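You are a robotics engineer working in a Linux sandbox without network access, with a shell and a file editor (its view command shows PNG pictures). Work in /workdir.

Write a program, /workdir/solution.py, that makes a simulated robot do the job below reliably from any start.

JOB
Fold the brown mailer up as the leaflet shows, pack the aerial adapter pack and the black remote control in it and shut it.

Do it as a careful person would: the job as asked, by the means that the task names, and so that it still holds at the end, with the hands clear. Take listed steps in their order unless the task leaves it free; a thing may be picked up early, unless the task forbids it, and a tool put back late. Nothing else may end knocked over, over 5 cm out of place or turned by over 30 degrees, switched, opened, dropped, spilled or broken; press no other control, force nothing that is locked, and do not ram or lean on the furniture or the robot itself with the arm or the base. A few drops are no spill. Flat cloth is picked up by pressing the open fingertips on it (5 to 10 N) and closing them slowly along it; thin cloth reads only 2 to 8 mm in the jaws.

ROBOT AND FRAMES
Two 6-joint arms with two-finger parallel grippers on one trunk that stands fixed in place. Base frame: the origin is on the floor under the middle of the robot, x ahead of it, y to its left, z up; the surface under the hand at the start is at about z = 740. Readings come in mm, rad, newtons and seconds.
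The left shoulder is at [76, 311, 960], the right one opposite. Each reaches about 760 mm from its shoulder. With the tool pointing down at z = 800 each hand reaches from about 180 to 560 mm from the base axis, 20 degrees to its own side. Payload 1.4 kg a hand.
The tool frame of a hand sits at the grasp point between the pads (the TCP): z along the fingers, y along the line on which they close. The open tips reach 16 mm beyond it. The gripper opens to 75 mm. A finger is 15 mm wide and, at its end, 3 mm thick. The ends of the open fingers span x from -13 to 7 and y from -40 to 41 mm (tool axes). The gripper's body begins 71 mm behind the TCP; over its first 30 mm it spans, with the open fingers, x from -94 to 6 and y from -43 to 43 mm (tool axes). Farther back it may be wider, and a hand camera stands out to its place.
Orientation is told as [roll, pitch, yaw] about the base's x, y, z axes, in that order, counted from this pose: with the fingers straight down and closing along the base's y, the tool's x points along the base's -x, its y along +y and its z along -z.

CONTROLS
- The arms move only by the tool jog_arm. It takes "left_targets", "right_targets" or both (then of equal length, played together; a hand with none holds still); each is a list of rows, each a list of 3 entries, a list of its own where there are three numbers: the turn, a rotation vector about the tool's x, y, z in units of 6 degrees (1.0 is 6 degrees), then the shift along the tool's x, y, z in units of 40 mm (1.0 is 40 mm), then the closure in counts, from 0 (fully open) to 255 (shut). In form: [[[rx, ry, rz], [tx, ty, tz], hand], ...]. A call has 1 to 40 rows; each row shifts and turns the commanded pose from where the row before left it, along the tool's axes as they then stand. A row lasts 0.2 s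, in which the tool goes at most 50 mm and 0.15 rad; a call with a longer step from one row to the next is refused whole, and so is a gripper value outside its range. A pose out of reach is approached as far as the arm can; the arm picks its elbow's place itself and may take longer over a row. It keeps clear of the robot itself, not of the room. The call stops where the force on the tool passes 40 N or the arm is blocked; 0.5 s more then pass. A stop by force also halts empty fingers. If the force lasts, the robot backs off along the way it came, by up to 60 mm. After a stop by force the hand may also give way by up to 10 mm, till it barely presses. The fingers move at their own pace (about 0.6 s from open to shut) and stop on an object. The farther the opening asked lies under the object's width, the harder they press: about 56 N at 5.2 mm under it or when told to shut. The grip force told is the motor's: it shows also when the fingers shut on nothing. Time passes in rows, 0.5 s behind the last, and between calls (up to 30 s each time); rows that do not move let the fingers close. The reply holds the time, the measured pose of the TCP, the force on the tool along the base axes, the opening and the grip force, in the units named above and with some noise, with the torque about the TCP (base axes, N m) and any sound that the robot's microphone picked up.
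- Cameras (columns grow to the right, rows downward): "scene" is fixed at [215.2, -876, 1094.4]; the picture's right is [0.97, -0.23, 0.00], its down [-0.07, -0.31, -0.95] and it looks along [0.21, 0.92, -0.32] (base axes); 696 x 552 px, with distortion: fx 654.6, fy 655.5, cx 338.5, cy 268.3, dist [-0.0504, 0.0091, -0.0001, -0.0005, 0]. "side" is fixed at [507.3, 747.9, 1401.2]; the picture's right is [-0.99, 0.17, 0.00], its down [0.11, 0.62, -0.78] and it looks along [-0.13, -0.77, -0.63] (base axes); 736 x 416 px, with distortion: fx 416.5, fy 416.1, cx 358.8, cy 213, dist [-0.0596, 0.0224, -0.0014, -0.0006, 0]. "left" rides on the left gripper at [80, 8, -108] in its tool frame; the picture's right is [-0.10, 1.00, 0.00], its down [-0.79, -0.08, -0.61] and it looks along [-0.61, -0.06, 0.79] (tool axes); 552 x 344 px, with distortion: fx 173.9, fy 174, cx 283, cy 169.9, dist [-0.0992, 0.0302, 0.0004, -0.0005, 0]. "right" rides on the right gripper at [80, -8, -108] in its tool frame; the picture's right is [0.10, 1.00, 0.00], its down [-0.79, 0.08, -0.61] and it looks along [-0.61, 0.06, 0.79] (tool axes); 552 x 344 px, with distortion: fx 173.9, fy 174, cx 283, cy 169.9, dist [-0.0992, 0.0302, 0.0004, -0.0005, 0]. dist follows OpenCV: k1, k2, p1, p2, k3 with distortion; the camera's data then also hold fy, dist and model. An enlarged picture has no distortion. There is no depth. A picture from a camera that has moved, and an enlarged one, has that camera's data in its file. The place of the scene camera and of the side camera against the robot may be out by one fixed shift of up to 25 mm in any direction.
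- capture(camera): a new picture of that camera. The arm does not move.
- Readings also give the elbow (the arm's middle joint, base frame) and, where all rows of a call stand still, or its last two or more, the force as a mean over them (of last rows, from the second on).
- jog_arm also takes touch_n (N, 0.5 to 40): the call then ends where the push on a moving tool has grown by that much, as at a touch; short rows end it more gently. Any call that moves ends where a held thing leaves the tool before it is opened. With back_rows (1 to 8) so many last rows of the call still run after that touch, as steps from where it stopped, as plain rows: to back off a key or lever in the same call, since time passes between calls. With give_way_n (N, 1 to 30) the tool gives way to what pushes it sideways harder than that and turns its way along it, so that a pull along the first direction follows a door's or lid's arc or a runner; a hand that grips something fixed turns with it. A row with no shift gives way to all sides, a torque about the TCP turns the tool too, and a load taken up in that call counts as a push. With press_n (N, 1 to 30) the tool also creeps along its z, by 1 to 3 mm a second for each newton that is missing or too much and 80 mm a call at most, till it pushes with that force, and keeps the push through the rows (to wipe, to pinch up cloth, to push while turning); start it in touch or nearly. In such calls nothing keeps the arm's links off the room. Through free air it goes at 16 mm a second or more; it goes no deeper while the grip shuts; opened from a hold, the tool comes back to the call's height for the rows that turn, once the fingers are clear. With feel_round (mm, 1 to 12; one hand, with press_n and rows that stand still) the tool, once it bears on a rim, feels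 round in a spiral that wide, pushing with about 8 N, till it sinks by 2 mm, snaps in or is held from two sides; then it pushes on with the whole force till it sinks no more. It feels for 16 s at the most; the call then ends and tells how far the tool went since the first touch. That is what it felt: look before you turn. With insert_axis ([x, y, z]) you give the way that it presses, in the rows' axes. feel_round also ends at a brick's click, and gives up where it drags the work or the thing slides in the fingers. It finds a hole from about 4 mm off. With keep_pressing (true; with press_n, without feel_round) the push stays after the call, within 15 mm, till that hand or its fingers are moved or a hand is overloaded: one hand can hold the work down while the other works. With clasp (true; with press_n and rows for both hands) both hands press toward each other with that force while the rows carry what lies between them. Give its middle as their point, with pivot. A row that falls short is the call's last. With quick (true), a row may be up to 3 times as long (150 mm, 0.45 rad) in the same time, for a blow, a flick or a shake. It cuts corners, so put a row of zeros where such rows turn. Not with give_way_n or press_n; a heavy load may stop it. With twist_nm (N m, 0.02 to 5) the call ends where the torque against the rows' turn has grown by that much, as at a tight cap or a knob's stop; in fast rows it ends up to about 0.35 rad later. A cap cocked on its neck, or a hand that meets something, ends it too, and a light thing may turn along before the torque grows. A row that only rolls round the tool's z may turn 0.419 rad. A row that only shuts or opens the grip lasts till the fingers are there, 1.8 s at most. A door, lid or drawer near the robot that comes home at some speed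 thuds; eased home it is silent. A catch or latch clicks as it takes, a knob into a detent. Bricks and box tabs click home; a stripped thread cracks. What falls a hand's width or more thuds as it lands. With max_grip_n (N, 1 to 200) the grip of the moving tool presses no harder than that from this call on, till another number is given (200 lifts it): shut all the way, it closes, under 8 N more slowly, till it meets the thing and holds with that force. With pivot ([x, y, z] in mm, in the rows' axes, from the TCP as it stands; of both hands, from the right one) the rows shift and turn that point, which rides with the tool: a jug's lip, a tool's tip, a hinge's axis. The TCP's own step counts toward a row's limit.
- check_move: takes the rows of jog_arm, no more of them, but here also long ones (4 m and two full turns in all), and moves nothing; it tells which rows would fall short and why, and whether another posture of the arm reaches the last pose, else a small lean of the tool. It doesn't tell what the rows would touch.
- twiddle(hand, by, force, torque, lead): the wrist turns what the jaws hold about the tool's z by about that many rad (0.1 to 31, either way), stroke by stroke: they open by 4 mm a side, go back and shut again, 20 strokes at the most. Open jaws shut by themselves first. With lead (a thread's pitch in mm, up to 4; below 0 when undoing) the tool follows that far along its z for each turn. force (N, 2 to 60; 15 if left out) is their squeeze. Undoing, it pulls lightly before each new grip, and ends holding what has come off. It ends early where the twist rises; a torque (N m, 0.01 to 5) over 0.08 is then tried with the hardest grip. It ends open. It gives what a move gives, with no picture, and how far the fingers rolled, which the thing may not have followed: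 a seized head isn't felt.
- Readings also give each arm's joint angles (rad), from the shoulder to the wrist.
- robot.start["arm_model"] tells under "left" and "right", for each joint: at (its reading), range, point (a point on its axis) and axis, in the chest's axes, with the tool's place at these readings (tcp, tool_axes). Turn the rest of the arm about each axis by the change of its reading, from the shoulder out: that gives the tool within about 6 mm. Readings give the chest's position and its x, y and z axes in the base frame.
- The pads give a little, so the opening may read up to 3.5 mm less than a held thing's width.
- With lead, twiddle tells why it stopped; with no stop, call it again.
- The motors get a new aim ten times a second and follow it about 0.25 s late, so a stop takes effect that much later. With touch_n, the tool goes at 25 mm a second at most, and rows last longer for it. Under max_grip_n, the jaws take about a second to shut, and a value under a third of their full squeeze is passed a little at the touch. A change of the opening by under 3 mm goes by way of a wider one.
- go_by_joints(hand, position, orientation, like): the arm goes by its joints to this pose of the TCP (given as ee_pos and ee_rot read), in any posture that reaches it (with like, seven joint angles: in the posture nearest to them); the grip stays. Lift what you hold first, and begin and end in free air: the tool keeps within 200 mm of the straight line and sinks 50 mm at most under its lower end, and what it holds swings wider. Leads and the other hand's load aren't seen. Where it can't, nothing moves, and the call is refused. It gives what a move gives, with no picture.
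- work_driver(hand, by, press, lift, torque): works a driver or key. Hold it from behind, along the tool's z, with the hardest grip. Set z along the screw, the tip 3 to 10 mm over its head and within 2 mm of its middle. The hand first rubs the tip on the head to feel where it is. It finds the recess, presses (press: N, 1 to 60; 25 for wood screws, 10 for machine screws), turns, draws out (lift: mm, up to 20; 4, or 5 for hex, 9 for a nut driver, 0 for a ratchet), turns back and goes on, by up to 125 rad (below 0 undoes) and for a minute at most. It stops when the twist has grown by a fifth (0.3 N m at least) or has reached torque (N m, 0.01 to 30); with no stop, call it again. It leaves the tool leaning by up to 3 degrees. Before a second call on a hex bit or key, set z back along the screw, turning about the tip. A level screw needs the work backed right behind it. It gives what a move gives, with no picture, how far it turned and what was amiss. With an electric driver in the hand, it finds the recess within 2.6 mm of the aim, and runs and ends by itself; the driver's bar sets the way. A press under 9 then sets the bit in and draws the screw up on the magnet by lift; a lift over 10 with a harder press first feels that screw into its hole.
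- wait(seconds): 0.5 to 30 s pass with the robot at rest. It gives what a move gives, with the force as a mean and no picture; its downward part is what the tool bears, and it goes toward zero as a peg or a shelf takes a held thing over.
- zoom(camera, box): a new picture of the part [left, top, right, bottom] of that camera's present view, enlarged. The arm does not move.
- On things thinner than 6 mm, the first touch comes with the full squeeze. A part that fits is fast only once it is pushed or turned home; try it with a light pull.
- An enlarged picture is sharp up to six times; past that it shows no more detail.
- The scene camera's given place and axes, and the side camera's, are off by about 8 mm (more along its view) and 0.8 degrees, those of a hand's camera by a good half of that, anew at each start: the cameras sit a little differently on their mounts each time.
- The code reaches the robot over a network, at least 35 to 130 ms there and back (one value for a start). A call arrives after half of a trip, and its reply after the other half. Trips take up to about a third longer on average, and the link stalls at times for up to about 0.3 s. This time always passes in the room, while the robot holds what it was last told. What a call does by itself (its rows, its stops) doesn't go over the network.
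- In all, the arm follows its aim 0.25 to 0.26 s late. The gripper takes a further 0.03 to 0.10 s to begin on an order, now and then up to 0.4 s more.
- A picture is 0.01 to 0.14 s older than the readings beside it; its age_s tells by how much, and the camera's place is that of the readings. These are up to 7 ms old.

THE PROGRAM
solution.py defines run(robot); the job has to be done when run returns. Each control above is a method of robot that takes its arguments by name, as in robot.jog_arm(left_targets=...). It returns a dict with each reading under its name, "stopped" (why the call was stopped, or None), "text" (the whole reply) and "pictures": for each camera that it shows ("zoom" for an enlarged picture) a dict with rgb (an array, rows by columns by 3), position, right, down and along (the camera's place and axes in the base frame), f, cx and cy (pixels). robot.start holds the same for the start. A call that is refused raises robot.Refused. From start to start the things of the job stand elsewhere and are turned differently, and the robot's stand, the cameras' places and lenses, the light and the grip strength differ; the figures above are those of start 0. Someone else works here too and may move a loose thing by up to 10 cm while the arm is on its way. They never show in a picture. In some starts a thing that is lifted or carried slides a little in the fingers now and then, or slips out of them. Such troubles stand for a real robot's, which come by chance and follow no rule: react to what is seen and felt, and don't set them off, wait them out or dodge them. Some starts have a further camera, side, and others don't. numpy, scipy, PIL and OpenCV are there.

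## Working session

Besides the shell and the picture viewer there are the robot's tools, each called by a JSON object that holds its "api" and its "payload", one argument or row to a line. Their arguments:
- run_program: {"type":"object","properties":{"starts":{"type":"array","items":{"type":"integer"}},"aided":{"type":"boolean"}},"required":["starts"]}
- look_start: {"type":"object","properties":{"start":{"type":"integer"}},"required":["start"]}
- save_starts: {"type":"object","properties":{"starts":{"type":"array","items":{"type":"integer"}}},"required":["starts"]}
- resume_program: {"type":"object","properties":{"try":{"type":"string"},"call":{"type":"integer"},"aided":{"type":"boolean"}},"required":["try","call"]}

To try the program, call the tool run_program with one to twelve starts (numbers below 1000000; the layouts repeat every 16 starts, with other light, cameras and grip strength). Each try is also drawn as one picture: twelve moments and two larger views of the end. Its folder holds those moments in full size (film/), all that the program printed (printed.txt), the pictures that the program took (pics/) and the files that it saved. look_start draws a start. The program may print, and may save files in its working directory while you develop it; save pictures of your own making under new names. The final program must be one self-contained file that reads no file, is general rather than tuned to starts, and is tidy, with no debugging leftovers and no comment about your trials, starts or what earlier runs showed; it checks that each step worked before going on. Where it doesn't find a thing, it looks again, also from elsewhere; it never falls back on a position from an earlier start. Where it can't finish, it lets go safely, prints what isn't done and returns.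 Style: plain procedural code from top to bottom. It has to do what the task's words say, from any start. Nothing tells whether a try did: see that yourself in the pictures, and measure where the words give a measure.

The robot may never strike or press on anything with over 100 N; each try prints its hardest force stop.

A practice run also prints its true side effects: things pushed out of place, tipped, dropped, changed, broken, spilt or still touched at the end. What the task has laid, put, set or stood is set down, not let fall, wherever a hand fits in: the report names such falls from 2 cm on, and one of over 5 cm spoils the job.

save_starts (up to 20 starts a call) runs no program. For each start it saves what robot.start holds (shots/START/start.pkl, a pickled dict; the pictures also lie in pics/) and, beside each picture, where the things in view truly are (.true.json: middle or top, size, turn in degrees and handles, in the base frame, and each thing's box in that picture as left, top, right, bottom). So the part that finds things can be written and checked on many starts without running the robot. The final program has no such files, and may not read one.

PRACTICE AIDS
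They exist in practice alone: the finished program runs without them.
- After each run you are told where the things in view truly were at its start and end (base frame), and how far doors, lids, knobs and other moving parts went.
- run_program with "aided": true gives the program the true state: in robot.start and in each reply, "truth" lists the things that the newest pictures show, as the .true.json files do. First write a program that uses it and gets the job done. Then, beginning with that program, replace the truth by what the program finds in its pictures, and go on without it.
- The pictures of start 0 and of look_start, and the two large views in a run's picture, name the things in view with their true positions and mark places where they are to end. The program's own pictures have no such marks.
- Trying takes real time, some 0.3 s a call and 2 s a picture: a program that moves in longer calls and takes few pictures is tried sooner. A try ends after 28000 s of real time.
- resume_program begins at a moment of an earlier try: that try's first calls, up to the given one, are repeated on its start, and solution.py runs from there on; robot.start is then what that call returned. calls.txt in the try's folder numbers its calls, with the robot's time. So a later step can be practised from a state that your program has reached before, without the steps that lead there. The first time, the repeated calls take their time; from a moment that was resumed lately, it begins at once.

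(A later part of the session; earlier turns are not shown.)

```bash
cd /workdir && wc -l src/*.py w/dev.py && cat src/a_geom.py src/b_motion.py
```

```text
  185 src/a_geom.py
  151 src/b_motion.py
  381 src/c_vision.py
  106 src/d_steps.py
  193 src/e_fold.py
   20 src/f_pack.py
   93 w/dev.py
 1129 total
import re

import numpy as np
import cv2
from scipy.optimize import least_squares
from scipy.spatial.transform import Rotation

# ---------------------------------------------------------------- frames

HANDS = ("left", "right")
SIDE = {"left": 1, "right": -1}
OTHER = {"left": "right", "right": "left"}
TABLE = 740.0
DOWN = np.diag([-1.0, 1.0, -1.0])


def vec(*a):
    return np.array(a, float)


def unit(v):
    v = np.asarray(v, float)
    return v / np.linalg.norm(v)


def rot(rv):
    return cv2.Rodrigues(np.asarray(rv, float))[0]


def rotvec(R):
    return Rotation.from_matrix(R).as_rotvec()


def rot_z(deg):
    return rot([0, 0, np.radians(deg)])


def frame(R=np.eye(3), p=(0, 0, 0)):
    T = np.eye(4)
    T[:3, :3] = R
    T[:3, 3] = p
    return T


def inv(T):
    return frame(T[:3, :3].T, -T[:3, :3].T @ T[:3, 3])


def apply(T, P):
    return np.asarray(P, float) @ T[:3, :3].T + T[:3, 3]


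def turn_about(point, axis, rad):
    R = rot(np.asarray(axis, float) * rad)
    return frame(R, point - R @ point)


def twist(x):
    return frame(rot(x[3:6]), x[:3])


def blend(A, B, t):
    R = A[:3, :3] @ rot(t * rotvec(A[:3, :3].T @ B[:3, :3]))
    return frame(R, A[:3, 3] + t * (B[:3, 3] - A[:3, 3]))


def gap(A, B):
    return np.linalg.norm(A[:3, 3] - B[:3, 3]), np.linalg.norm(rotvec(A[:3, :3].T @ B[:3, :3]))


def yaw_of(T):
    return np.degrees(np.arctan2(T[1, 0], T[0, 0]))


def wrap(deg):
    return (deg + 180.0) % 360.0 - 180.0


# ---------------------------------------------------------------- the mailer
# Its frame: u along the floor's long side, v from the front wall to the lid, w up from the table.

CARD = 3.0


def mirrored(half):
    return half + [(-u, v) for u, v in half[::-1]]


def make_panels():
    """name: (parent, a point on the crease, the crease's axis, outline in the flat blank)"""
    notch = [(11.2, -119.4), (9.7, -113.8), (5.6, -109.7), (0.1, -108.4)]
    tuck = [(77.2, 229), (77.2, 263.5), (75.2, 272.4), (70.3, 279.2), (63.3, 283.7), (55, 285.3)]
    panels = {
        "floor": (None, None, None, mirrored([(93.3, -56.5), (93.3, 56.5)])),
        "front": ("floor", (0, -56.5), (-1, 0), mirrored([(90.2, -56.5), (90.2, -119.4)] + notch)),
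        "back": ("floor", (0, 56.5), (1, 0), mirrored([(90.2, 56.5), (90.2, 119.4)])),
        "lid": ("back", (0, 119.4), (1, 0), mirrored([(82, 119.4), (82, 229)])),
        "tuck": ("lid", (0, 229), (1, 0), mirrored(tuck)),
    }
    ear = [(90.2, 59.8), (138.7, 59.8), (142.3, 63.6), (142.3, 101.6), (117.7, 115.3), (90.2, 117.2)]
    outer = [(93.3, 56.3), (99.3, 57.8), (156.3, 57.8)]
    inner = [(163.2, 53.6), (223.5, 50.7), (223.5, 40.6), (226.5, 38.6), (226.5, 20.8), (223.5, 18.8)]
    wing = [(82, 122), (90.2, 123.2), (100, 127.4), (109.2, 134.2), (117.8, 143), (135.2, 168.2),
            (135.2, 203), (82, 222)]
    for s, tag in ((1, "+"), (-1, "-")):
        def side(points):
            return [(s * u, v) for u, v in points]

        def both(points):
            return side(points + [(u, -v) for u, v in points[::-1]])
        axis = (0, -s)
        panels["front ear" + tag] = ("front", (s * 90.0, 0), axis, side([(u, -v) for u, v in ear]))
        panels["back ear" + tag] = ("back", (s * 90.0, 0), axis, side(ear))
        panels["outer" + tag] = ("floor", (s * 93.3, 0), axis, both(outer))
        panels["top" + tag] = ("outer" + tag, (s * 156.3, 0), axis, both([(156.3, 53.8), (163.2, 53.6)]))
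        panels["inner" + tag] = ("top" + tag, (s * 163.2, 0), axis, both(inner))
        panels["wing" + tag] = ("lid", (s * 82.0, 0), axis, side(wing))
    return panels


PANELS = make_panels()
SLOTS = [[(s * 84.6, t * 18.0), (s * 89.2, t * 18.0), (s * 89.2, t * 41.7), (s * 84.6, t * 41.7)]
         for s in (1, -1) for t in (1, -1)]


def panel_frames(angles):
    """Where each panel is, in the mailer's frame, with the creases at these angles (degrees)."""
    out = {}
    for name, (parent, point, axis, _) in PANELS.items():
        if parent is None:
            out[name] = np.eye(4)
        else:
            hinge = turn_about(vec(*point, CARD / 2), vec(*axis, 0), np.radians(angles.get(name, 0.0)))
            out[name] = out[parent] @ hinge
    return out


# ---------------------------------------------------------------- the arms

JOINTS = [0, 1, 3, 4, 5, 6]


def arm_chain(start, hand):
    m = start["arm_model"][hand]
    chest = vec(0, 0, 960.0)
    return {"at": np.array(m["at"])[JOINTS], "range": np.array(m["range"])[JOINTS],
            "point": np.array(m["point"])[JOINTS] + chest,
            "axis": np.array([unit(m["axis"][j]) for j in JOINTS]),
            "tool": frame(Rotation.from_matrix(np.array(m["tool_axes"]).T).as_matrix(), m["tcp"] + chest)}


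def forward(chain, q):
    """The tool's pose, and the joints' points and axes, at the joint angles q."""
    T = np.eye(4)
    points, axes = [], []
    for j in range(6):
        points.append(T[:3, :3] @ chain["point"][j] + T[:3, 3])
        axes.append(T[:3, :3] @ chain["axis"][j])
        T = T @ turn_about(chain["point"][j], chain["axis"][j], q[j] - chain["at"][j])
    return T @ chain["tool"], np.array(points), np.array(axes)


def inverse(chain, goal, q, limited=True):
    """Joint angles near q for the pose, and by how much (mm) they miss it."""
    q = np.array(q, float)
    for _ in range(60):
        T, points, axes = forward(chain, q)
        e = np.r_[goal[:3, 3] - T[:3, 3], 200 * rotvec(goal[:3, :3] @ T[:3, :3].T)]
        if np.linalg.norm(e) < 0.02:
            break
        J = np.vstack([np.cross(axes, T[:3, 3] - points).T, 200 * axes.T])
        step = np.linalg.solve(J.T @ J + 20 * np.eye(6), J.T @ e)
        q += step * min(1.0, 0.4 / np.abs(step).max())
        if limited:
            q = np.clip(q, chain["range"][:, 0], chain["range"][:, 1])
    return q, np.linalg.norm(e)


def read_pose(reply, hand):
    R = Rotation.from_euler("xyz", reply[hand + "_ee_rot"]).as_matrix() @ DOWN
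    return frame(R, reply[hand + "_ee_pos"])


def read_joints(reply, hand):
    return np.array(reply[hand + "_joint angles"])[JOINTS]

# ---------------------------------------------------------------- moving
# Poses are true ones unless they are called aims: an aim is what the arm has to be told, and would read.


class Trouble(Exception):
    """A step did not work and the job cannot go on."""


S = {}


def begin(robot):
    S.clear()
    S.update(clicks=0, angles={}, sightings=[], places=[], robot=robot, last=robot.start, aim={}, grip={}, chain={}, error={}, usual={}, q={})
    for hand in HANDS:
        S["chain"][hand] = arm_chain(robot.start, hand)
        S["aim"][hand] = read_pose(robot.start, hand)
        S["q"][hand] = read_joints(robot.start, hand)
        S["grip"][hand] = 0
        S["error"][hand] = np.zeros(15)
        S["usual"][hand] = inverse(S["chain"][hand], own_side(hand, 350, 150, 800), S["q"][hand])[0]


def true_pose(hand, q, e):
    """The tool's pose at the joint readings q. The errors e: joints, camera mount, the arm's stand."""
    return frame(p=e[12:15]) @ forward(S["chain"][hand], q + e[:6])[0]


def where(hand):
    q = read_joints(S["last"], hand)
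    return true_pose(hand, q, S["error"][hand]) @ inv(forward(S["chain"][hand], q)[0]) @ read_pose(S["last"], hand)


def aimed(hand):
    q = inverse(S["chain"][hand], S["aim"][hand], S["q"][hand], limited=False)[0]
    return true_pose(hand, q, S["error"][hand])


def joints_for(hand, T, q):
    e = S["error"][hand]
    goal = frame(p=-e[12:15]) @ T
    q, miss = inverse(S["chain"][hand], goal, q + e[:6], limited=False)
    q = q - e[:6]
    low, high = S["chain"][hand]["range"].T
    return q, miss + 200 * np.abs(q - np.clip(q, low, high)).max()


def aims_for(hand, poses):
    q, out = S["q"][hand], []
    for T in poses:
        q, miss = joints_for(hand, T, q)
        if miss > 3:
            raise Trouble(f"the {hand} hand does not reach {np.round(T[:3, 3])}")
        out.append(forward(S["chain"][hand], q)[0])
    return out


STIFFNESS = vec(70, 70, 56, 9.2, 9.5, 9.2) * 1000


def pressing(hand, T, force, point=(0, 0, 16)):
    """The pose to ask of the soft arm so that it stands at T and exerts this force (N) with a point of the tool."""
    q = joints_for(hand, T, S["q"][hand])[0]
    P, points, axes = forward(S["chain"][hand], q)
    torque = np.cross(axes, apply(P, point) - points) @ np.asarray(force, float)
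    return true_pose(hand, q + torque / STIFFNESS, S["error"][hand])


def counts(opening):
    return int(np.clip(round(255 * (1 - opening / 75.0)), 0, 255))


def row_between(A, B, grip):
    D = inv(A) @ B
    return [(rotvec(D[:3, :3]) / np.radians(6)).tolist(), (D[:3, 3] / 40).tolist(), int(grip)]


def pieces(A, B, mm, rad):
    d, a = gap(A, B)
    return max(1, int(np.ceil(max(d / mm, a / rad))))


def send(aims, grips=None, **options):
    """Plays equally long lists of aims (one a row) on one hand or both. Returns why it ended early, or None.
    Card that gives way between the jaws stops a call and slackens both arms: they take up their aims again."""
    n, done = len(next(iter(aims.values()))), 0
    while done < n:
        before, rows = dict(S["aim"]), {hand + "_targets": [] for hand in aims}
        for i in range(done, min(n, done + 40)):
            for hand, poses in aims.items():
                S["grip"][hand] = grips[hand][min(i, len(grips[hand]) - 1)] if hand in (grips or {}) else S["grip"][hand]
                rows[hand + "_targets"].append(row_between(S["aim"][hand], poses[i], S["grip"][hand]))
                S["aim"][hand] = poses[i]
        reply = S["last"] = S["robot"].jog_arm(**rows, **options)
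        S["clicks"] += str(reply.get("heard")).count("click")
        why = reply["stopped"]
        for hand in HANDS:
            S["q"][hand] = read_joints(reply, hand)
            short = [v for k, v in reply.items() if k.startswith(hand + " hand out of reach")]
            if reply["stopped"] or short:
                S["aim"][hand] = read_pose(reply, hand)
                why = why or short[0]
        slack = re.search(r"row (\d+).*held thing left", why or "")
        if why and not slack:
            return why
        done += int(slack[1]) if slack else 40
        if slack:
            wanted = {hand: aims[hand][min(done, n) - 1] if hand in aims else before[hand] for hand in HANDS}
            for hand in grips or {}:
                S["grip"][hand] = grips[hand][min(done, len(grips[hand])) - 1]
            m = max(pieces(S["aim"][hand], wanted[hand], 15, 0.1) for hand in HANDS)
            why = send({hand: [blend(S["aim"][hand], wanted[hand], (j + 1) / m) for j in range(m)] for hand in HANDS})
            if why:
                return why
    return None


def move(paths, mm=40.0, rad=0.13, opening=None, rest=0, **options):
    """Takes hands through lists of poses on straight lines, at `mm` a row, in step with each other.
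    An opening is one number, or one for each pose."""
    at = {hand: aimed(hand) for hand in paths}
    poses, grips = {hand: [] for hand in paths}, {hand: [] for hand in opening or {}}
    for i in range(max(len(p) for p in paths.values())):
        to = {hand: p[min(i, len(p) - 1)] for hand, p in paths.items()}
        n = max(pieces(at[hand], to[hand], mm, rad) for hand in paths)
        for hand in paths:
            poses[hand] += [blend(at[hand], to[hand], (j + 1) / n) for j in range(n)]
        for hand in grips:
            span = [opening[hand]] * 2 if np.isscalar(opening[hand]) else (opening[hand][max(i - 1, 0)], opening[hand][i])
            grips[hand] += [counts(x) for x in np.linspace(*span, n + 1)[:-1]]
        at = to
    return send({hand: aims_for(hand, poses[hand] + rest * poses[hand][-1:]) for hand in paths}, grips, **options)


def jaws(hand, opening, rows=2, **options):
    """Opens or shuts a hand that stands still. Returns the opening that it reads then."""
    send({hand: rows * [S["aim"][hand]]}, {hand: [counts(opening)]}, **options)
    return S["last"][hand + "_width"]


def tool(p, yaw=0.0, lean=0.0, toward=0.0):
    """A tool pose: fin toward `yaw`, the fingers leaning by `lean` so that they point toward `toward`."""
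    t = np.radians(toward)
    return frame(rot(np.radians(lean) * vec(np.sin(t), -np.cos(t), 0)) @ rot_z(yaw) @ DOWN, p)


def own_side(hand, x, out, z, yaw=0.0, lean=0.0, toward=90.0):
    """A pose on the hand's own side; its angles count from straight ahead toward the other hand."""
    s = SIDE[hand]
    return tool((x, s * out, z), -s * yaw, lean, -s * toward)
```

```bash
cd /workdir && cat src/e_fold.py src/f_pack.py
```

```text
# ---------------------------------------------------------------- folding
# Places and directions are in the mailer's frame here, mirrored in u while S["flip"] is -1.


def tip(p, yaw, lean, toward, opening=0, pitch=0):
    """The tool's pose with its fingertips at p; with an opening, the one that lies away from `toward`.
    A pitch turns it about the line of the jaws, so that the fin rises."""
    if S["flip"] < 0:
        p, yaw, toward = (-p[0], p[1], p[2]), 180 - yaw, 180 - toward
    R = tool((0, 0, 0), yaw, lean, toward)[:3, :3] @ rot((0, -np.radians(pitch), 0))
    return S["box"] @ frame(R, p - R @ vec(0, -np.sign(R[:, 1] @ rot_z(toward)[:, 0]) * opening / 2, 16))


def pushing(hand, T, force):
    return pressing(hand, T, S["box"][:3, :3] @ (vec(S["flip"], 1, 1) * force))


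def pinned(hand, u, v, yaw, lean, toward, force=(0, 0, -9)):
    """The poses by which a shut hand comes down on the card and holds it."""
    T = tip((u, v, CARD + 2), yaw, lean, toward)
    return [frame(p=(0, 0, 25)) @ T, T, pushing(hand, T, force)]


def on_flap(hinge, out, r, angle, off=0.0):
    """The point r from a crease, `off` behind the flap that lay toward `out` and is turned up by `angle`."""
    a, d = np.radians(angle), rot_z(out)[:, 0]
    return vec(*hinge, CARD / 2) + d * (r * np.cos(a) + off * np.sin(a)) + vec(0, 0, r * np.sin(a) - off * np.cos(a))


def edge_lift(hand, panel, spot, out, yaw, angle, push, bend, follow=1.0, pitch=0):
    """The poses by which a finger's pad takes a flat panel up by its edge, which faces `out` at `spot`, and those
    by which it lets go. It pushes against the edge with `push` N; `bend` N across the panel make its crease give."""
    n = rot_z(out)[:, 0]

    def turned(a):
        return turn_about(vec(*PANELS[panel][1], CARD / 2), vec(*PANELS[panel][2], 0), np.radians(a))

    def at(a, off, up=0.0):
        return tip(apply(turned(a), vec(*spot, CARD / 2 + up) + off * n), yaw, 5 - a * follow, out + 180, 62, pitch)

    def bearing(a, inward, up):
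        return pushing(hand, at(a, -1), turned(a)[:3, :3] @ (vec(0, 0, up) - inward * n))
    path = [at(0, 14, 18), at(0, 12, -8), at(0, -10, -8), bearing(0, push / 2, -6), bearing(0, push, -6)]
    path += [bearing(angle * t, push, min(bend + 2, 20 * t)) for t in (0.03, 0.08, 0.15, 0.25, 0.4, 0.6, 0.8, 1.0)]
    return path, [at(angle - 3, 8), at(angle - 8, 25)]


def bend_wall(hand, s, u, first):
    """Pushes the back wall (s = 1) or the front wall (s = -1) over so far that it springs back to upright."""
    def push(a, newtons):
        r, lean = np.interp(a, (60, 130), (46, 51)), np.interp(a, (20, 60, 90, 135, 175), (62, 72, 68, 50, 36))
        along = on_flap((0, 0), 90 * s, 0, np.interp(a, (100, 130, 155), (100, 150, 176)), -newtons) - (0, 0, CARD / 2)
        return pushing(hand, tip(on_flap((u, 56.5 * s), 90 * s, r, a, 4), 0, lean, -90 * s), along)
    path = [push(a, np.interp(a, (128, 146, 168), (3.5, 14, 26))) for a in np.linspace(first, 168, 14)]
    must(move({hand: path}, mm=12, rest=15)); note("over")
    must(move({hand: [push(a, 0) for a in range(150, 69, -16)] + [tip((u, 135 * s, 60), 0, 60, -90 * s)]}, mm=18))


def fold_back_wall(folder, holder):
    lift, leave = edge_lift(folder, "lid", (-98, 216.3), 110, 20, 29, 11, 2)
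    hold = pinned(holder, -52, 95, 0, 48, 90, (-1, 3, -24))
    must(move({holder: [frame(p=(0, 0, 30)) @ hold[0]], folder: [frame(p=(0, 0, 30)) @ lift[0]]}, opening={holder: 0, folder: 62}))
    must(move({holder: hold}, mm=20))
    must(move({folder: lift[:5]}, mm=10)); note("push")
    must(move({folder: lift[5:]}, mm=8)); note("up")
    must(move({folder: leave + [tip((-60, 310, 90), 0, 10, -90)]}, mm=25))
    away, hold = hold[1::-1], pinned(holder, -15, -26, 0, 58, 90, (0, 1, -22))
    must(move({holder: away + hold, folder: [tip((0, 320, 70), 0, 30, -90), tip((0, 320, 40), 0, 55, -90), tip((0, 305, 10), 0, 55, -90)]},
              mm=20, opening={folder: 0}))
    note("held")
    under = [(272, 10, 55), (252, 36, 72), (212, 74, 82), (172, 60, 82), (152, 48, 82), (140, 68, 80), (120, 88, 80), (100, 60, 78)]
    must(move({folder: [tip((0, v, w), 0, lean, -90) for v, w, lean in under]}, mm=15)); note("under")
    bend_wall(folder, 1, 0, 60)
    must(move({holder: hold[1::-1] + [tip((0, -100, 80), 0, 50, 90)]}, mm=25))
    note("back")
    S["angles"].update({"back": 84, "back ear+": -35, "back ear-": -35})


def fold_front_wall(folder, holder):
    def tilting(a, v=70):
        return tip(apply(turn_about(vec(0, 56.5, 0), vec(-1, 0, 0), np.radians(a)), (0, v, 205)), 0, 35, 0)
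    over = [tip((0, 200, 150), 0, 30, -90)] + [tip((0, v, w), 0, 35, 0) for v, w in ((160, 250), (20, 250), (20, 205))]
    must(move({holder: over, folder: [tip((35, -170, 60), 0, 55, 90)]}, opening={holder: 0, folder: 0})); note("over")
    must(move({holder: [tilting(a) for a in (0, 12, 24)]}, mm=12)); note("tilt")
    must(move({folder: [tip((35, -150, 14), 0, 60, 90), tip((35, -100, 12), 0, 60, 90)]}, mm=15))
    must(move({holder: [tilting(12), tilting(0), tilting(0, 10)]}, mm=15)); relocate()
    hold = pinned(holder, -50, 22, -10, 16, 30, (0, -1, -25))
    must(move({holder: [frame(p=(0, 0, 60)) @ hold[0]] + hold}, mm=15)); note("held")
    bend_wall(folder, -1, 35, 25)
    note("front")
    S["angles"].update({"front": 85, "front ear+": -25, "front ear-": -25})
    over = [tip((-40, 5, 90), 0, 15, 0)] + [tip((0, v, w), 0, 35, 0) for v, w in ((-5, 190), (0, 260), (180, 260))]
    must(move({holder: hold[1::-1] + over + [own_side(holder, 330, 300, 960)], folder: [tip((35, -170, 70), 0, 55, 90)]}, mm=30))
    note("away")


def carry(hand, goal, fin):
    """Slides the mailer to `goal` by its front wall."""
    grip = tip((0, -56.5, 33), fin, 0, 0)
    must(move({hand: [tip((0, -110, 110), fin, 0, 0), tip((0, -56.5, 85), fin, 0, 0)]}, opening={hand: 55})); note("above")
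    must(move({hand: [grip]}, mm=20))
    must(move({hand: [grip]}, opening={hand: 0})); note("pinch")
    held = inv(S["box"]) @ where(hand)
    path = [frame(p=(0, 0, 2)) @ blend(S["box"], goal, t) @ inv(S["box"]) @ grip for t in np.linspace(0, 1, 6)]
    must(move({hand: path}, mm=20, rad=0.07))
    B = where(hand) @ inv(held)
    S["box"] = flat_at(*B[:2, 3], yaw_of(B)); note("carried")
    must(move({hand: [path[-1]]}, opening={hand: 45}))
    must(move({hand: [tip((0, -56.5, 85), fin, 0, 0)]}, mm=25)); note("up")


def turn_lid_away(hand, x):
    s = S["flip"]
    carry(hand, flat_at(x, -50 * s, -90 + 35 * s), 0)
    must(move({hand: [own_side(hand, 300, 210, 860, yaw) for yaw in (-40, 40, 120)]})); note("rolled")
    carry(hand, flat_at(x, 0, -90), 180)
    must(move({hand: [own_side(hand, 310, 150, 860, 90), own_side(hand, 340, 220, 880)]}))
    note("turned")


def wall_grip(tilt=0, shift=(0, 0, 0)):
    """The holder's pose on the front wall, with the folder's side of the mailer tilted up."""
    return tip(apply(turn_about(vec(-93, 0, 0), vec(0, -1, 0), np.radians(tilt)), vec(-54, -56.5, 41) + shift), 0, 38 + tilt, 0)


def hold_front(holder, folder):
    """The holder pinches the front wall and presses the mailer down by it."""
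    path = [wall_grip(0, (-70, -35, 95)), wall_grip(0, (-12, -20, 55)), wall_grip(0, (-3, -20, 10)), wall_grip()]
    must(move({holder: path[:2], folder: [tip((210, 0, 120), 60, 40, 180)]}, opening={holder: 55, folder: 0}))
    must(move({holder: path[2:]}, mm=18))
    jaws(holder, 0)
    must(move({holder: [pushing(holder, wall_grip(), (0, 0, -16))]}, mm=15)); note("held")


def let_go(holder):
    must(move({holder: [wall_grip()]}, mm=15))
    jaws(holder, 40)
    must(move({holder: [wall_grip(0, (-12, 0, 55)), wall_grip(0, (-140, 0, 95))]}, mm=25)); note("let go")


def fold_ears(folder):
    """Folds both ears on the folder's side in, nearly flat against their walls. The back ear is pushed low down
    at first: a higher push would turn its wall instead."""
    def back(e, r=38, off=7):
        u, v = rot_z(-e)[:2, :2] @ (r, off)
        w, yaw, lean, toward = (np.interp(e, (40, 100, 165), x) for x in ((11, 24, 28), (88, 40, 20), (58, 46, 46), (180, 158, 132)))
        return tip((90 + u, 56.5 + v, w), yaw, lean, toward)

    def front(e, r=38, off=7):
        u, v = rot_z(-e)[:2, :2] @ (r, off)
        return tip((90 + u, -56.5 - v, 28), 20, 45, np.interp(e, (0, 90, 165), (170, 183, 202)))
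    up = frame(p=(0, 0, 25))
    for at in (back, front):
        must(move({folder: [up @ at(-10, 95, 20), up @ at(-40, 60, 20), at(-40, 50, 18)]}, mm=30))
        must(move({folder: [at(e) for e in range(-40, 211, 25)]}, mm=14, rest=4)); note("flat")
        must(move({folder: [at(e) for e in (170, 140, 110)] + [at(100, 40, 25), up @ at(100, 50, 70)]}, mm=18)); note("ear")
        S["angles"][at.__name__ + " ear" + "+-"[S["flip"] < 0]] = 90
    must(move({folder: [tip((200, -20, 110), 60, 40, 180)]}, mm=25))


def roll_side(folder, holder):
    """Stands a side wall up and rolls its inner half over the ears till its tabs sit in the floor's slots."""
    def at(u, w, lean, opening=0, v=-30, pitch=10):
        return tip((u, v, w), 90, lean, 180, opening, pitch)
    behind = [tip(p, 90, 67, 180) for p in ((190, 50, 50), (160, 92, 32), (76, 92, 32), (76, 64, 35), (76, 82, 35), (165, 82, 35))]
    must(move({folder: behind[:3]}, mm=30))
    must(move({folder: [behind[3], pushing(folder, behind[3], (0, -3, 0))]}, mm=12, rest=2)); note("upright")
    must(move({folder: behind[4:] + [at(255, 50, 55, v=0), at(255, 25, 55)]}, mm=30))
    must(move({holder: [wall_grip(), wall_grip(9, (0, 0, 4))]}, mm=15, rad=0.05)); note("tilted")
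    must(move({folder: [at(250, 10, 58), at(185, 10, 58)]}, mm=20)); note("under")
    must(move({holder: [wall_grip(), pushing(holder, wall_grip(), (0, 0, -16))]}, mm=15, rad=0.05)); note("down")
    arc = [at(93.3 + 78 * np.cos(a), 1.5 + 78 * np.sin(a), 60, 0, 35 * a - 37, 19 * a + 6) for a in np.radians(np.arange(12, 93, 10))]
    must(move({folder: arc}, mm=12)); note("stands")
    must(move({folder: [at(130, 22, 60, 75, 20, 38)]}, mm=12, opening={folder: 75}))
    roll = ((94, 24, 60, 75), (94, 22, 45, 70), (94, 21, 32, 58), (94, 20, 18, 44), (94, 20, 6, 32), (93, 22, 0, 22), (93, 22, 0, 22))
    path = [pushing(folder, at(*r, 22, 42), (0, 0, -f)) for r, f in zip(roll, (0, 2, 4, 4, 4, 2, 0))]
    must(move({folder: path}, mm=12, rad=0.09, opening={folder: [r[3] for r in roll]})); note("rolled")
    S["clicks"] = 0
    for _ in range(3):
        if jaws(folder, 5, 1) < 10.5:
            break
    note("squeezed")
    jaws(folder, 14, 1); note("eased")
    jaws(folder, 0, 6, max_grip_n=7); note("gripped")
    palm = at(90, 12, 0, 0, 25, 47)
    for f in (0, 10, 20, 28):
        must(move({folder: [pressing(folder, palm, (0, 0, -f), (6, 0, -71))]}, mm=8)); note(f"palm {f}")
    snap(r=130, c=(60 * S["flip"], 0, 40))
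    must(move({folder: [palm]}, mm=15))
    jaws(folder, 30, 1, max_grip_n=200)
    must(move({folder: [at(90, 90, 0, 0, 15, 40), at(200, 120, 25)]}, mm=25)); note("seated")
    S["angles"].update({n + "+-"[S["flip"] < 0]: 90 for n in ("outer", "top", "inner")})

# ---------------------------------------------------------------- packing


def thing_grip(place, fin, pitch, floor=TABLE):
    """The tool's pose across a thing whose middle is at `place` and whose length lies along `fin`."""
    R = rot_z(fin) @ DOWN @ rot((0, -np.radians(pitch), 0))
    return frame(R, vec(*place, floor + 6) - R @ vec(0, 0, 16))


def shift_thing(hand, take, put, over):
    """Takes a thing at one grip and sets it down at another, carrying it `over` mm up."""
    up, near = frame(p=(0, 0, over)), frame(p=(0, 0, 40))
    must(move({hand: [up @ take, near @ take]}, opening={hand: 75}))
    must(move({hand: [take]}, mm=15))
    must(move({hand: [take]}, opening={hand: 0}, max_grip_n=30)); note("taken")
    must(move({hand: [near @ take, up @ take, up @ put]}, mm=25)); note("carried")
    must(move({hand: [near @ put, put]}, mm=15)); note("set")
    must(move({hand: [put]}, opening={hand: 62}, max_grip_n=200))
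    must(move({hand: [up @ put]}, mm=25)); note("released")
```

```bash
cd /workdir && cat w/dev.py w/build.sh w/l.sh w/e15.py w/e14.py w/e6.py
```

```text
# ---- dev helpers
import pickle, time, os
np.set_printoptions(precision=1, suppress=True, linewidth=200)
SHORT={'front wall':'front','back wall':'back','lid':'lid','tuck flap':'tuck'}
for a_,b_ in (('right','+'),('left','-')):
    SHORT.update({a_+' front ear':'front ear'+b_,a_+' back ear':'back ear'+b_,a_+' outer wall':'outer'+b_,a_+' wall top':'top'+b_,a_+' inner wall':'inner'+b_,a_+' lid wing':'wing'+b_})
def t_angles(r=None):
    r=r or S['last']
    return {SHORT[t['name'][13:]]:t['now'] for t in r.get('truth',[]) if 'now' in t}
def t_box(r=None):
    r=r or S['last']
    for t in r.get('truth',[]):
        if t['name']=='brown mailer': return frame(rot_z(t['yaw']),[t['centre'][0],t['centre'][1],740]),t
    return None,None
def snap(cam="scene",r=190,c=(0,20,40)):
    p=S['robot'].start['pictures'].get(cam) or pickle.load(open('/workdir/shots/%d/start.pkl'%(int(os.getcwd().split('start')[-1])%16 if 'start' in os.getcwd() else 15),'rb'))['pictures'][cam]
    x=project(p,apply(inv(camera_pose(p))@S['box'],[c]))[0]
    d=np.linalg.norm(apply(S['box'],c)-p['position']);k=r*p['f']/d
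    H,W=p['rgb'].shape[:2]
    b=[int(max(0,x[0]-k)),int(max(0,x[1]-k*H/W)),int(min(W,x[0]+k)),int(min(H,x[1]+k*H/W))]
    return S['robot'].zoom(camera=cam,box=b)['pictures']['zoom']
class Counted:
    def __init__(s,robot,n=0): s.r=robot;s.n=n;s.start=robot.start;s.Refused=robot.Refused
    def __getattr__(s,k):
        def f(**a):
            s.n+=1
            return getattr(s.r,k)(**a)
        return f
def mark(name):
    pickle.dump(({k:v for k,v in S.items() if k!='robot'},S['robot'].n,S['robot'].start),open(f'mark_{name}.pkl','wb'))
    say(f'MARK {name} call {S["robot"].n}')
def restore(robot,run,name,resync=False):
    import glob
    d,n,start=pickle.load(open(glob.glob(f'/workdir/runs/{run}*/mark_{name}.pkl')[0],'rb'))
    S.clear();S.update(d);S.setdefault('clicks',0);S['robot']=Counted(robot,n);S['robot'].start=start
    S['last']=robot.start if 'left_ee_pos' in robot.start else S['robot'].wait(seconds=0.5)
    if resync:
        for h in HANDS: S['aim'][h]=read_pose(S['last'],h);S['q'][h]=read_joints(S['last'],h)
    return S['robot']
LOG=[]
PREV={}
def note(t,want=None):
    r=S['last'];B=S['box'];o=f"{t} t={r['time_s']:.0f}"
    if r['stopped']:o+=' STOP '+str(r['stopped'])[:90]
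    for k,v in r.items():
        if 'out of reach' in k or 'sound' in k or 'hear' in k: o+=f' [{k[:25]}: {v}]'
    for h in HANDS:
        w=inv(B)@where(h)
        if h in PREV and gap(PREV[h],where(h))[0]<2.5 and abs(PREV[h+'w']-r[h+'_width'])<1: continue
        PREV[h]=where(h);PREV[h+'w']=r[h+'_width']
        o+=f" {h[0].upper()}{np.round(apply(w,(0,0,16))).astype(int)}F{np.round(np.array(r[h+'_wrist_force'])@B[:3,:3]).astype(int)}w{r[h+'_width']:.0f}g{r[h+'_finger_force']:.0f}".replace('  ',' ').replace('[ ','[')
    b,t=t_box()
    if t:
        D=inv(B)@b
        o+=f" off{D[0,3]:.0f},{D[1,3]:.0f},{yaw_of(D):.0f},z{t['centre'][2]-741:.0f},t{t.get('tilt')} "+' '.join(f"{k.replace(' ear','E')}={v:.0f}" for k,v in sorted(t_angles().items()) if abs(v-PREV.get(k,0))>1.5);PREV.update({k:v for k,v in t_angles().items() if abs(v-PREV.get(k,0))>1.5})
    if want is not None: D=inv(want)@B;o+=f" vs wanted {D[0,3]:.0f},{D[1,3]:.0f},{yaw_of(D):.0f}"
    say(o)
def say(*a):
    with open('log.txt','a') as f: print(*a,file=f)
def run(robot):
    import traceback
    try: main(robot)
    except Exception as e:
        say(traceback.format_exc()[-700:])
        try: note('fail');snap()
        except Exception: pass
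    S['log']=[]
    mark('end')
def close_up(hand,P,k=40):
    """zoom of the hand's camera on the base-frame point P"""
    if 'cam' not in S: S['cam']={}
    if hand not in S['cam']: S['cam'][hand]={a:b for a,b in look(hand).items() if a in('f','fy','cx','cy','dist','mount')}
    p=dict(S['cam'][hand],hand=hand,q=read_joints(S['last'],hand));x=project(p,apply(inv(camera_at(p,S['error'][hand])),[P]))[0]
    return S['robot'].zoom(camera=hand,box=[int(max(0,x[0]-k)),int(max(0,x[1]-k*.62)),int(min(552,x[0]+k)),int(min(344,x[1]+k*.62))])
def relocate():
    if not hasattr(S['robot'],'n'): return
    b,t=t_box()
    if t is not None: S['box']=b
def brief(t,names,hand=None):
    r=S['last'];B=S['box'];a=t_angles();o=t+' '+' '.join(f"{n}={a.get(n,np.nan):.0f}" for n in names)
    if r['stopped']:o+=' STOP '+str(r['stopped'])[:60]
    for k,v in r.items():
        if 'out of reach' in k or 'sound' in k or 'hear' in k: o+=f' [{k[:25]}: {v}]'
    for h in ([hand] if hand else HANDS):
        o+=f" {h[0].upper()}{np.round(apply(inv(B)@where(h),(0,0,16))).astype(int)}F{np.round(np.array(r[h+'_wrist_force'])@B[:3,:3]).astype(int)}w{r[h+'_width']:.0f}"
    b,t=t_box()
    if t: D=inv(B)@b;o+=f" off{D[0,3]:.0f},{D[1,3]:.0f},{yaw_of(D):.0f},t{t.get('tilt')}"
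    say(o)
def t_thing(name):
    for cam in ('side','scene'):
        for t in S['robot'].capture(camera=cam).get('truth',[]):
            if name in t['name']: return vec(*t['centre'][:2]),(t['yaw']+90*(t['size'][1]>t['size'][0])+90)%180-90,t
#!/bin/bash
# usage: build.sh main.py   -> solution.py = src/[a-y]_*.py + main
cd /workdir; cat src/[a-y]_*.py "$@" > solution.py; python3 -m py_compile solution.py && echo built
#!/bin/bash
# newest run's log (from line $1), montage of the last $2 zooms
cd /workdir; date +%T; w/logs.sh | tail -n +${1:-1} | cut -c1-260 | sed 's/backE/bE/g; s/frontE/fE/g; s/outer/o/g; s/inner/i/g; s/\[ */[/g; s/  */ /g'; d=$(ls -d runs/* | tail -1); tail -1 $d/calls.txt; cd $d
[ -n "$2" ] && python3 /workdir/w/mont.py ${3:-2} ${4:-600} $(ls pics/*zoom.png | tail -$2)
def main(robot):
    robot=restore(robot,'056','ears')
    L,R=HANDS
    robot.capture(camera='side');S['last']=robot.wait(seconds=0.5);note('start')
    roll_side(L,R);let_go(R);S['flip']=1;relocate();mark('one')
    hold_front(L,R);roll_side(R,L);let_go(L);relocate()
    both_look(340,260,900)
    snap(r=170,c=(0,0,70));snap('side',r=170,c=(0,0,70))
def main(robot):
    robot=restore(robot,'020','sv',True);S['flip']=1;S['angles']={}
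    L,R=HANDS
    S['box']=S['box']@frame(rot_z(1))
    robot.capture(camera='side')
    fold_back_wall(L,R);mark('back')
    robot.capture(camera='side')
    fold_front_wall(R,L);mark('front');relocate()
    turn_lid_away(R,385);robot.capture(camera='side');S['last']=robot.wait(seconds=0.5);relocate();mark('turned')
    fold_ears(R,L,False);S['flip']=-1;fold_ears(L,R,True);relocate();mark('ears');S['flip']=1
    roll_side(R,L);snap(r=130,c=(60,0,40));snap('side',r=130,c=(60,0,40))
def main(robot):
    robot=Counted(robot);begin(robot)
    pics=survey();foot=leaflet_foot(pics);say('foot',foot);note('start')
    s=1 if S['box'][1,1]>0 else -1
    drag_blank(flat_at(min(400,foot-250),-83*s,90*s-90),foot-20)
    S['flip']=s;mark('placed')
    fold_back_wall(*HANDS[::s]);mark('back')
```

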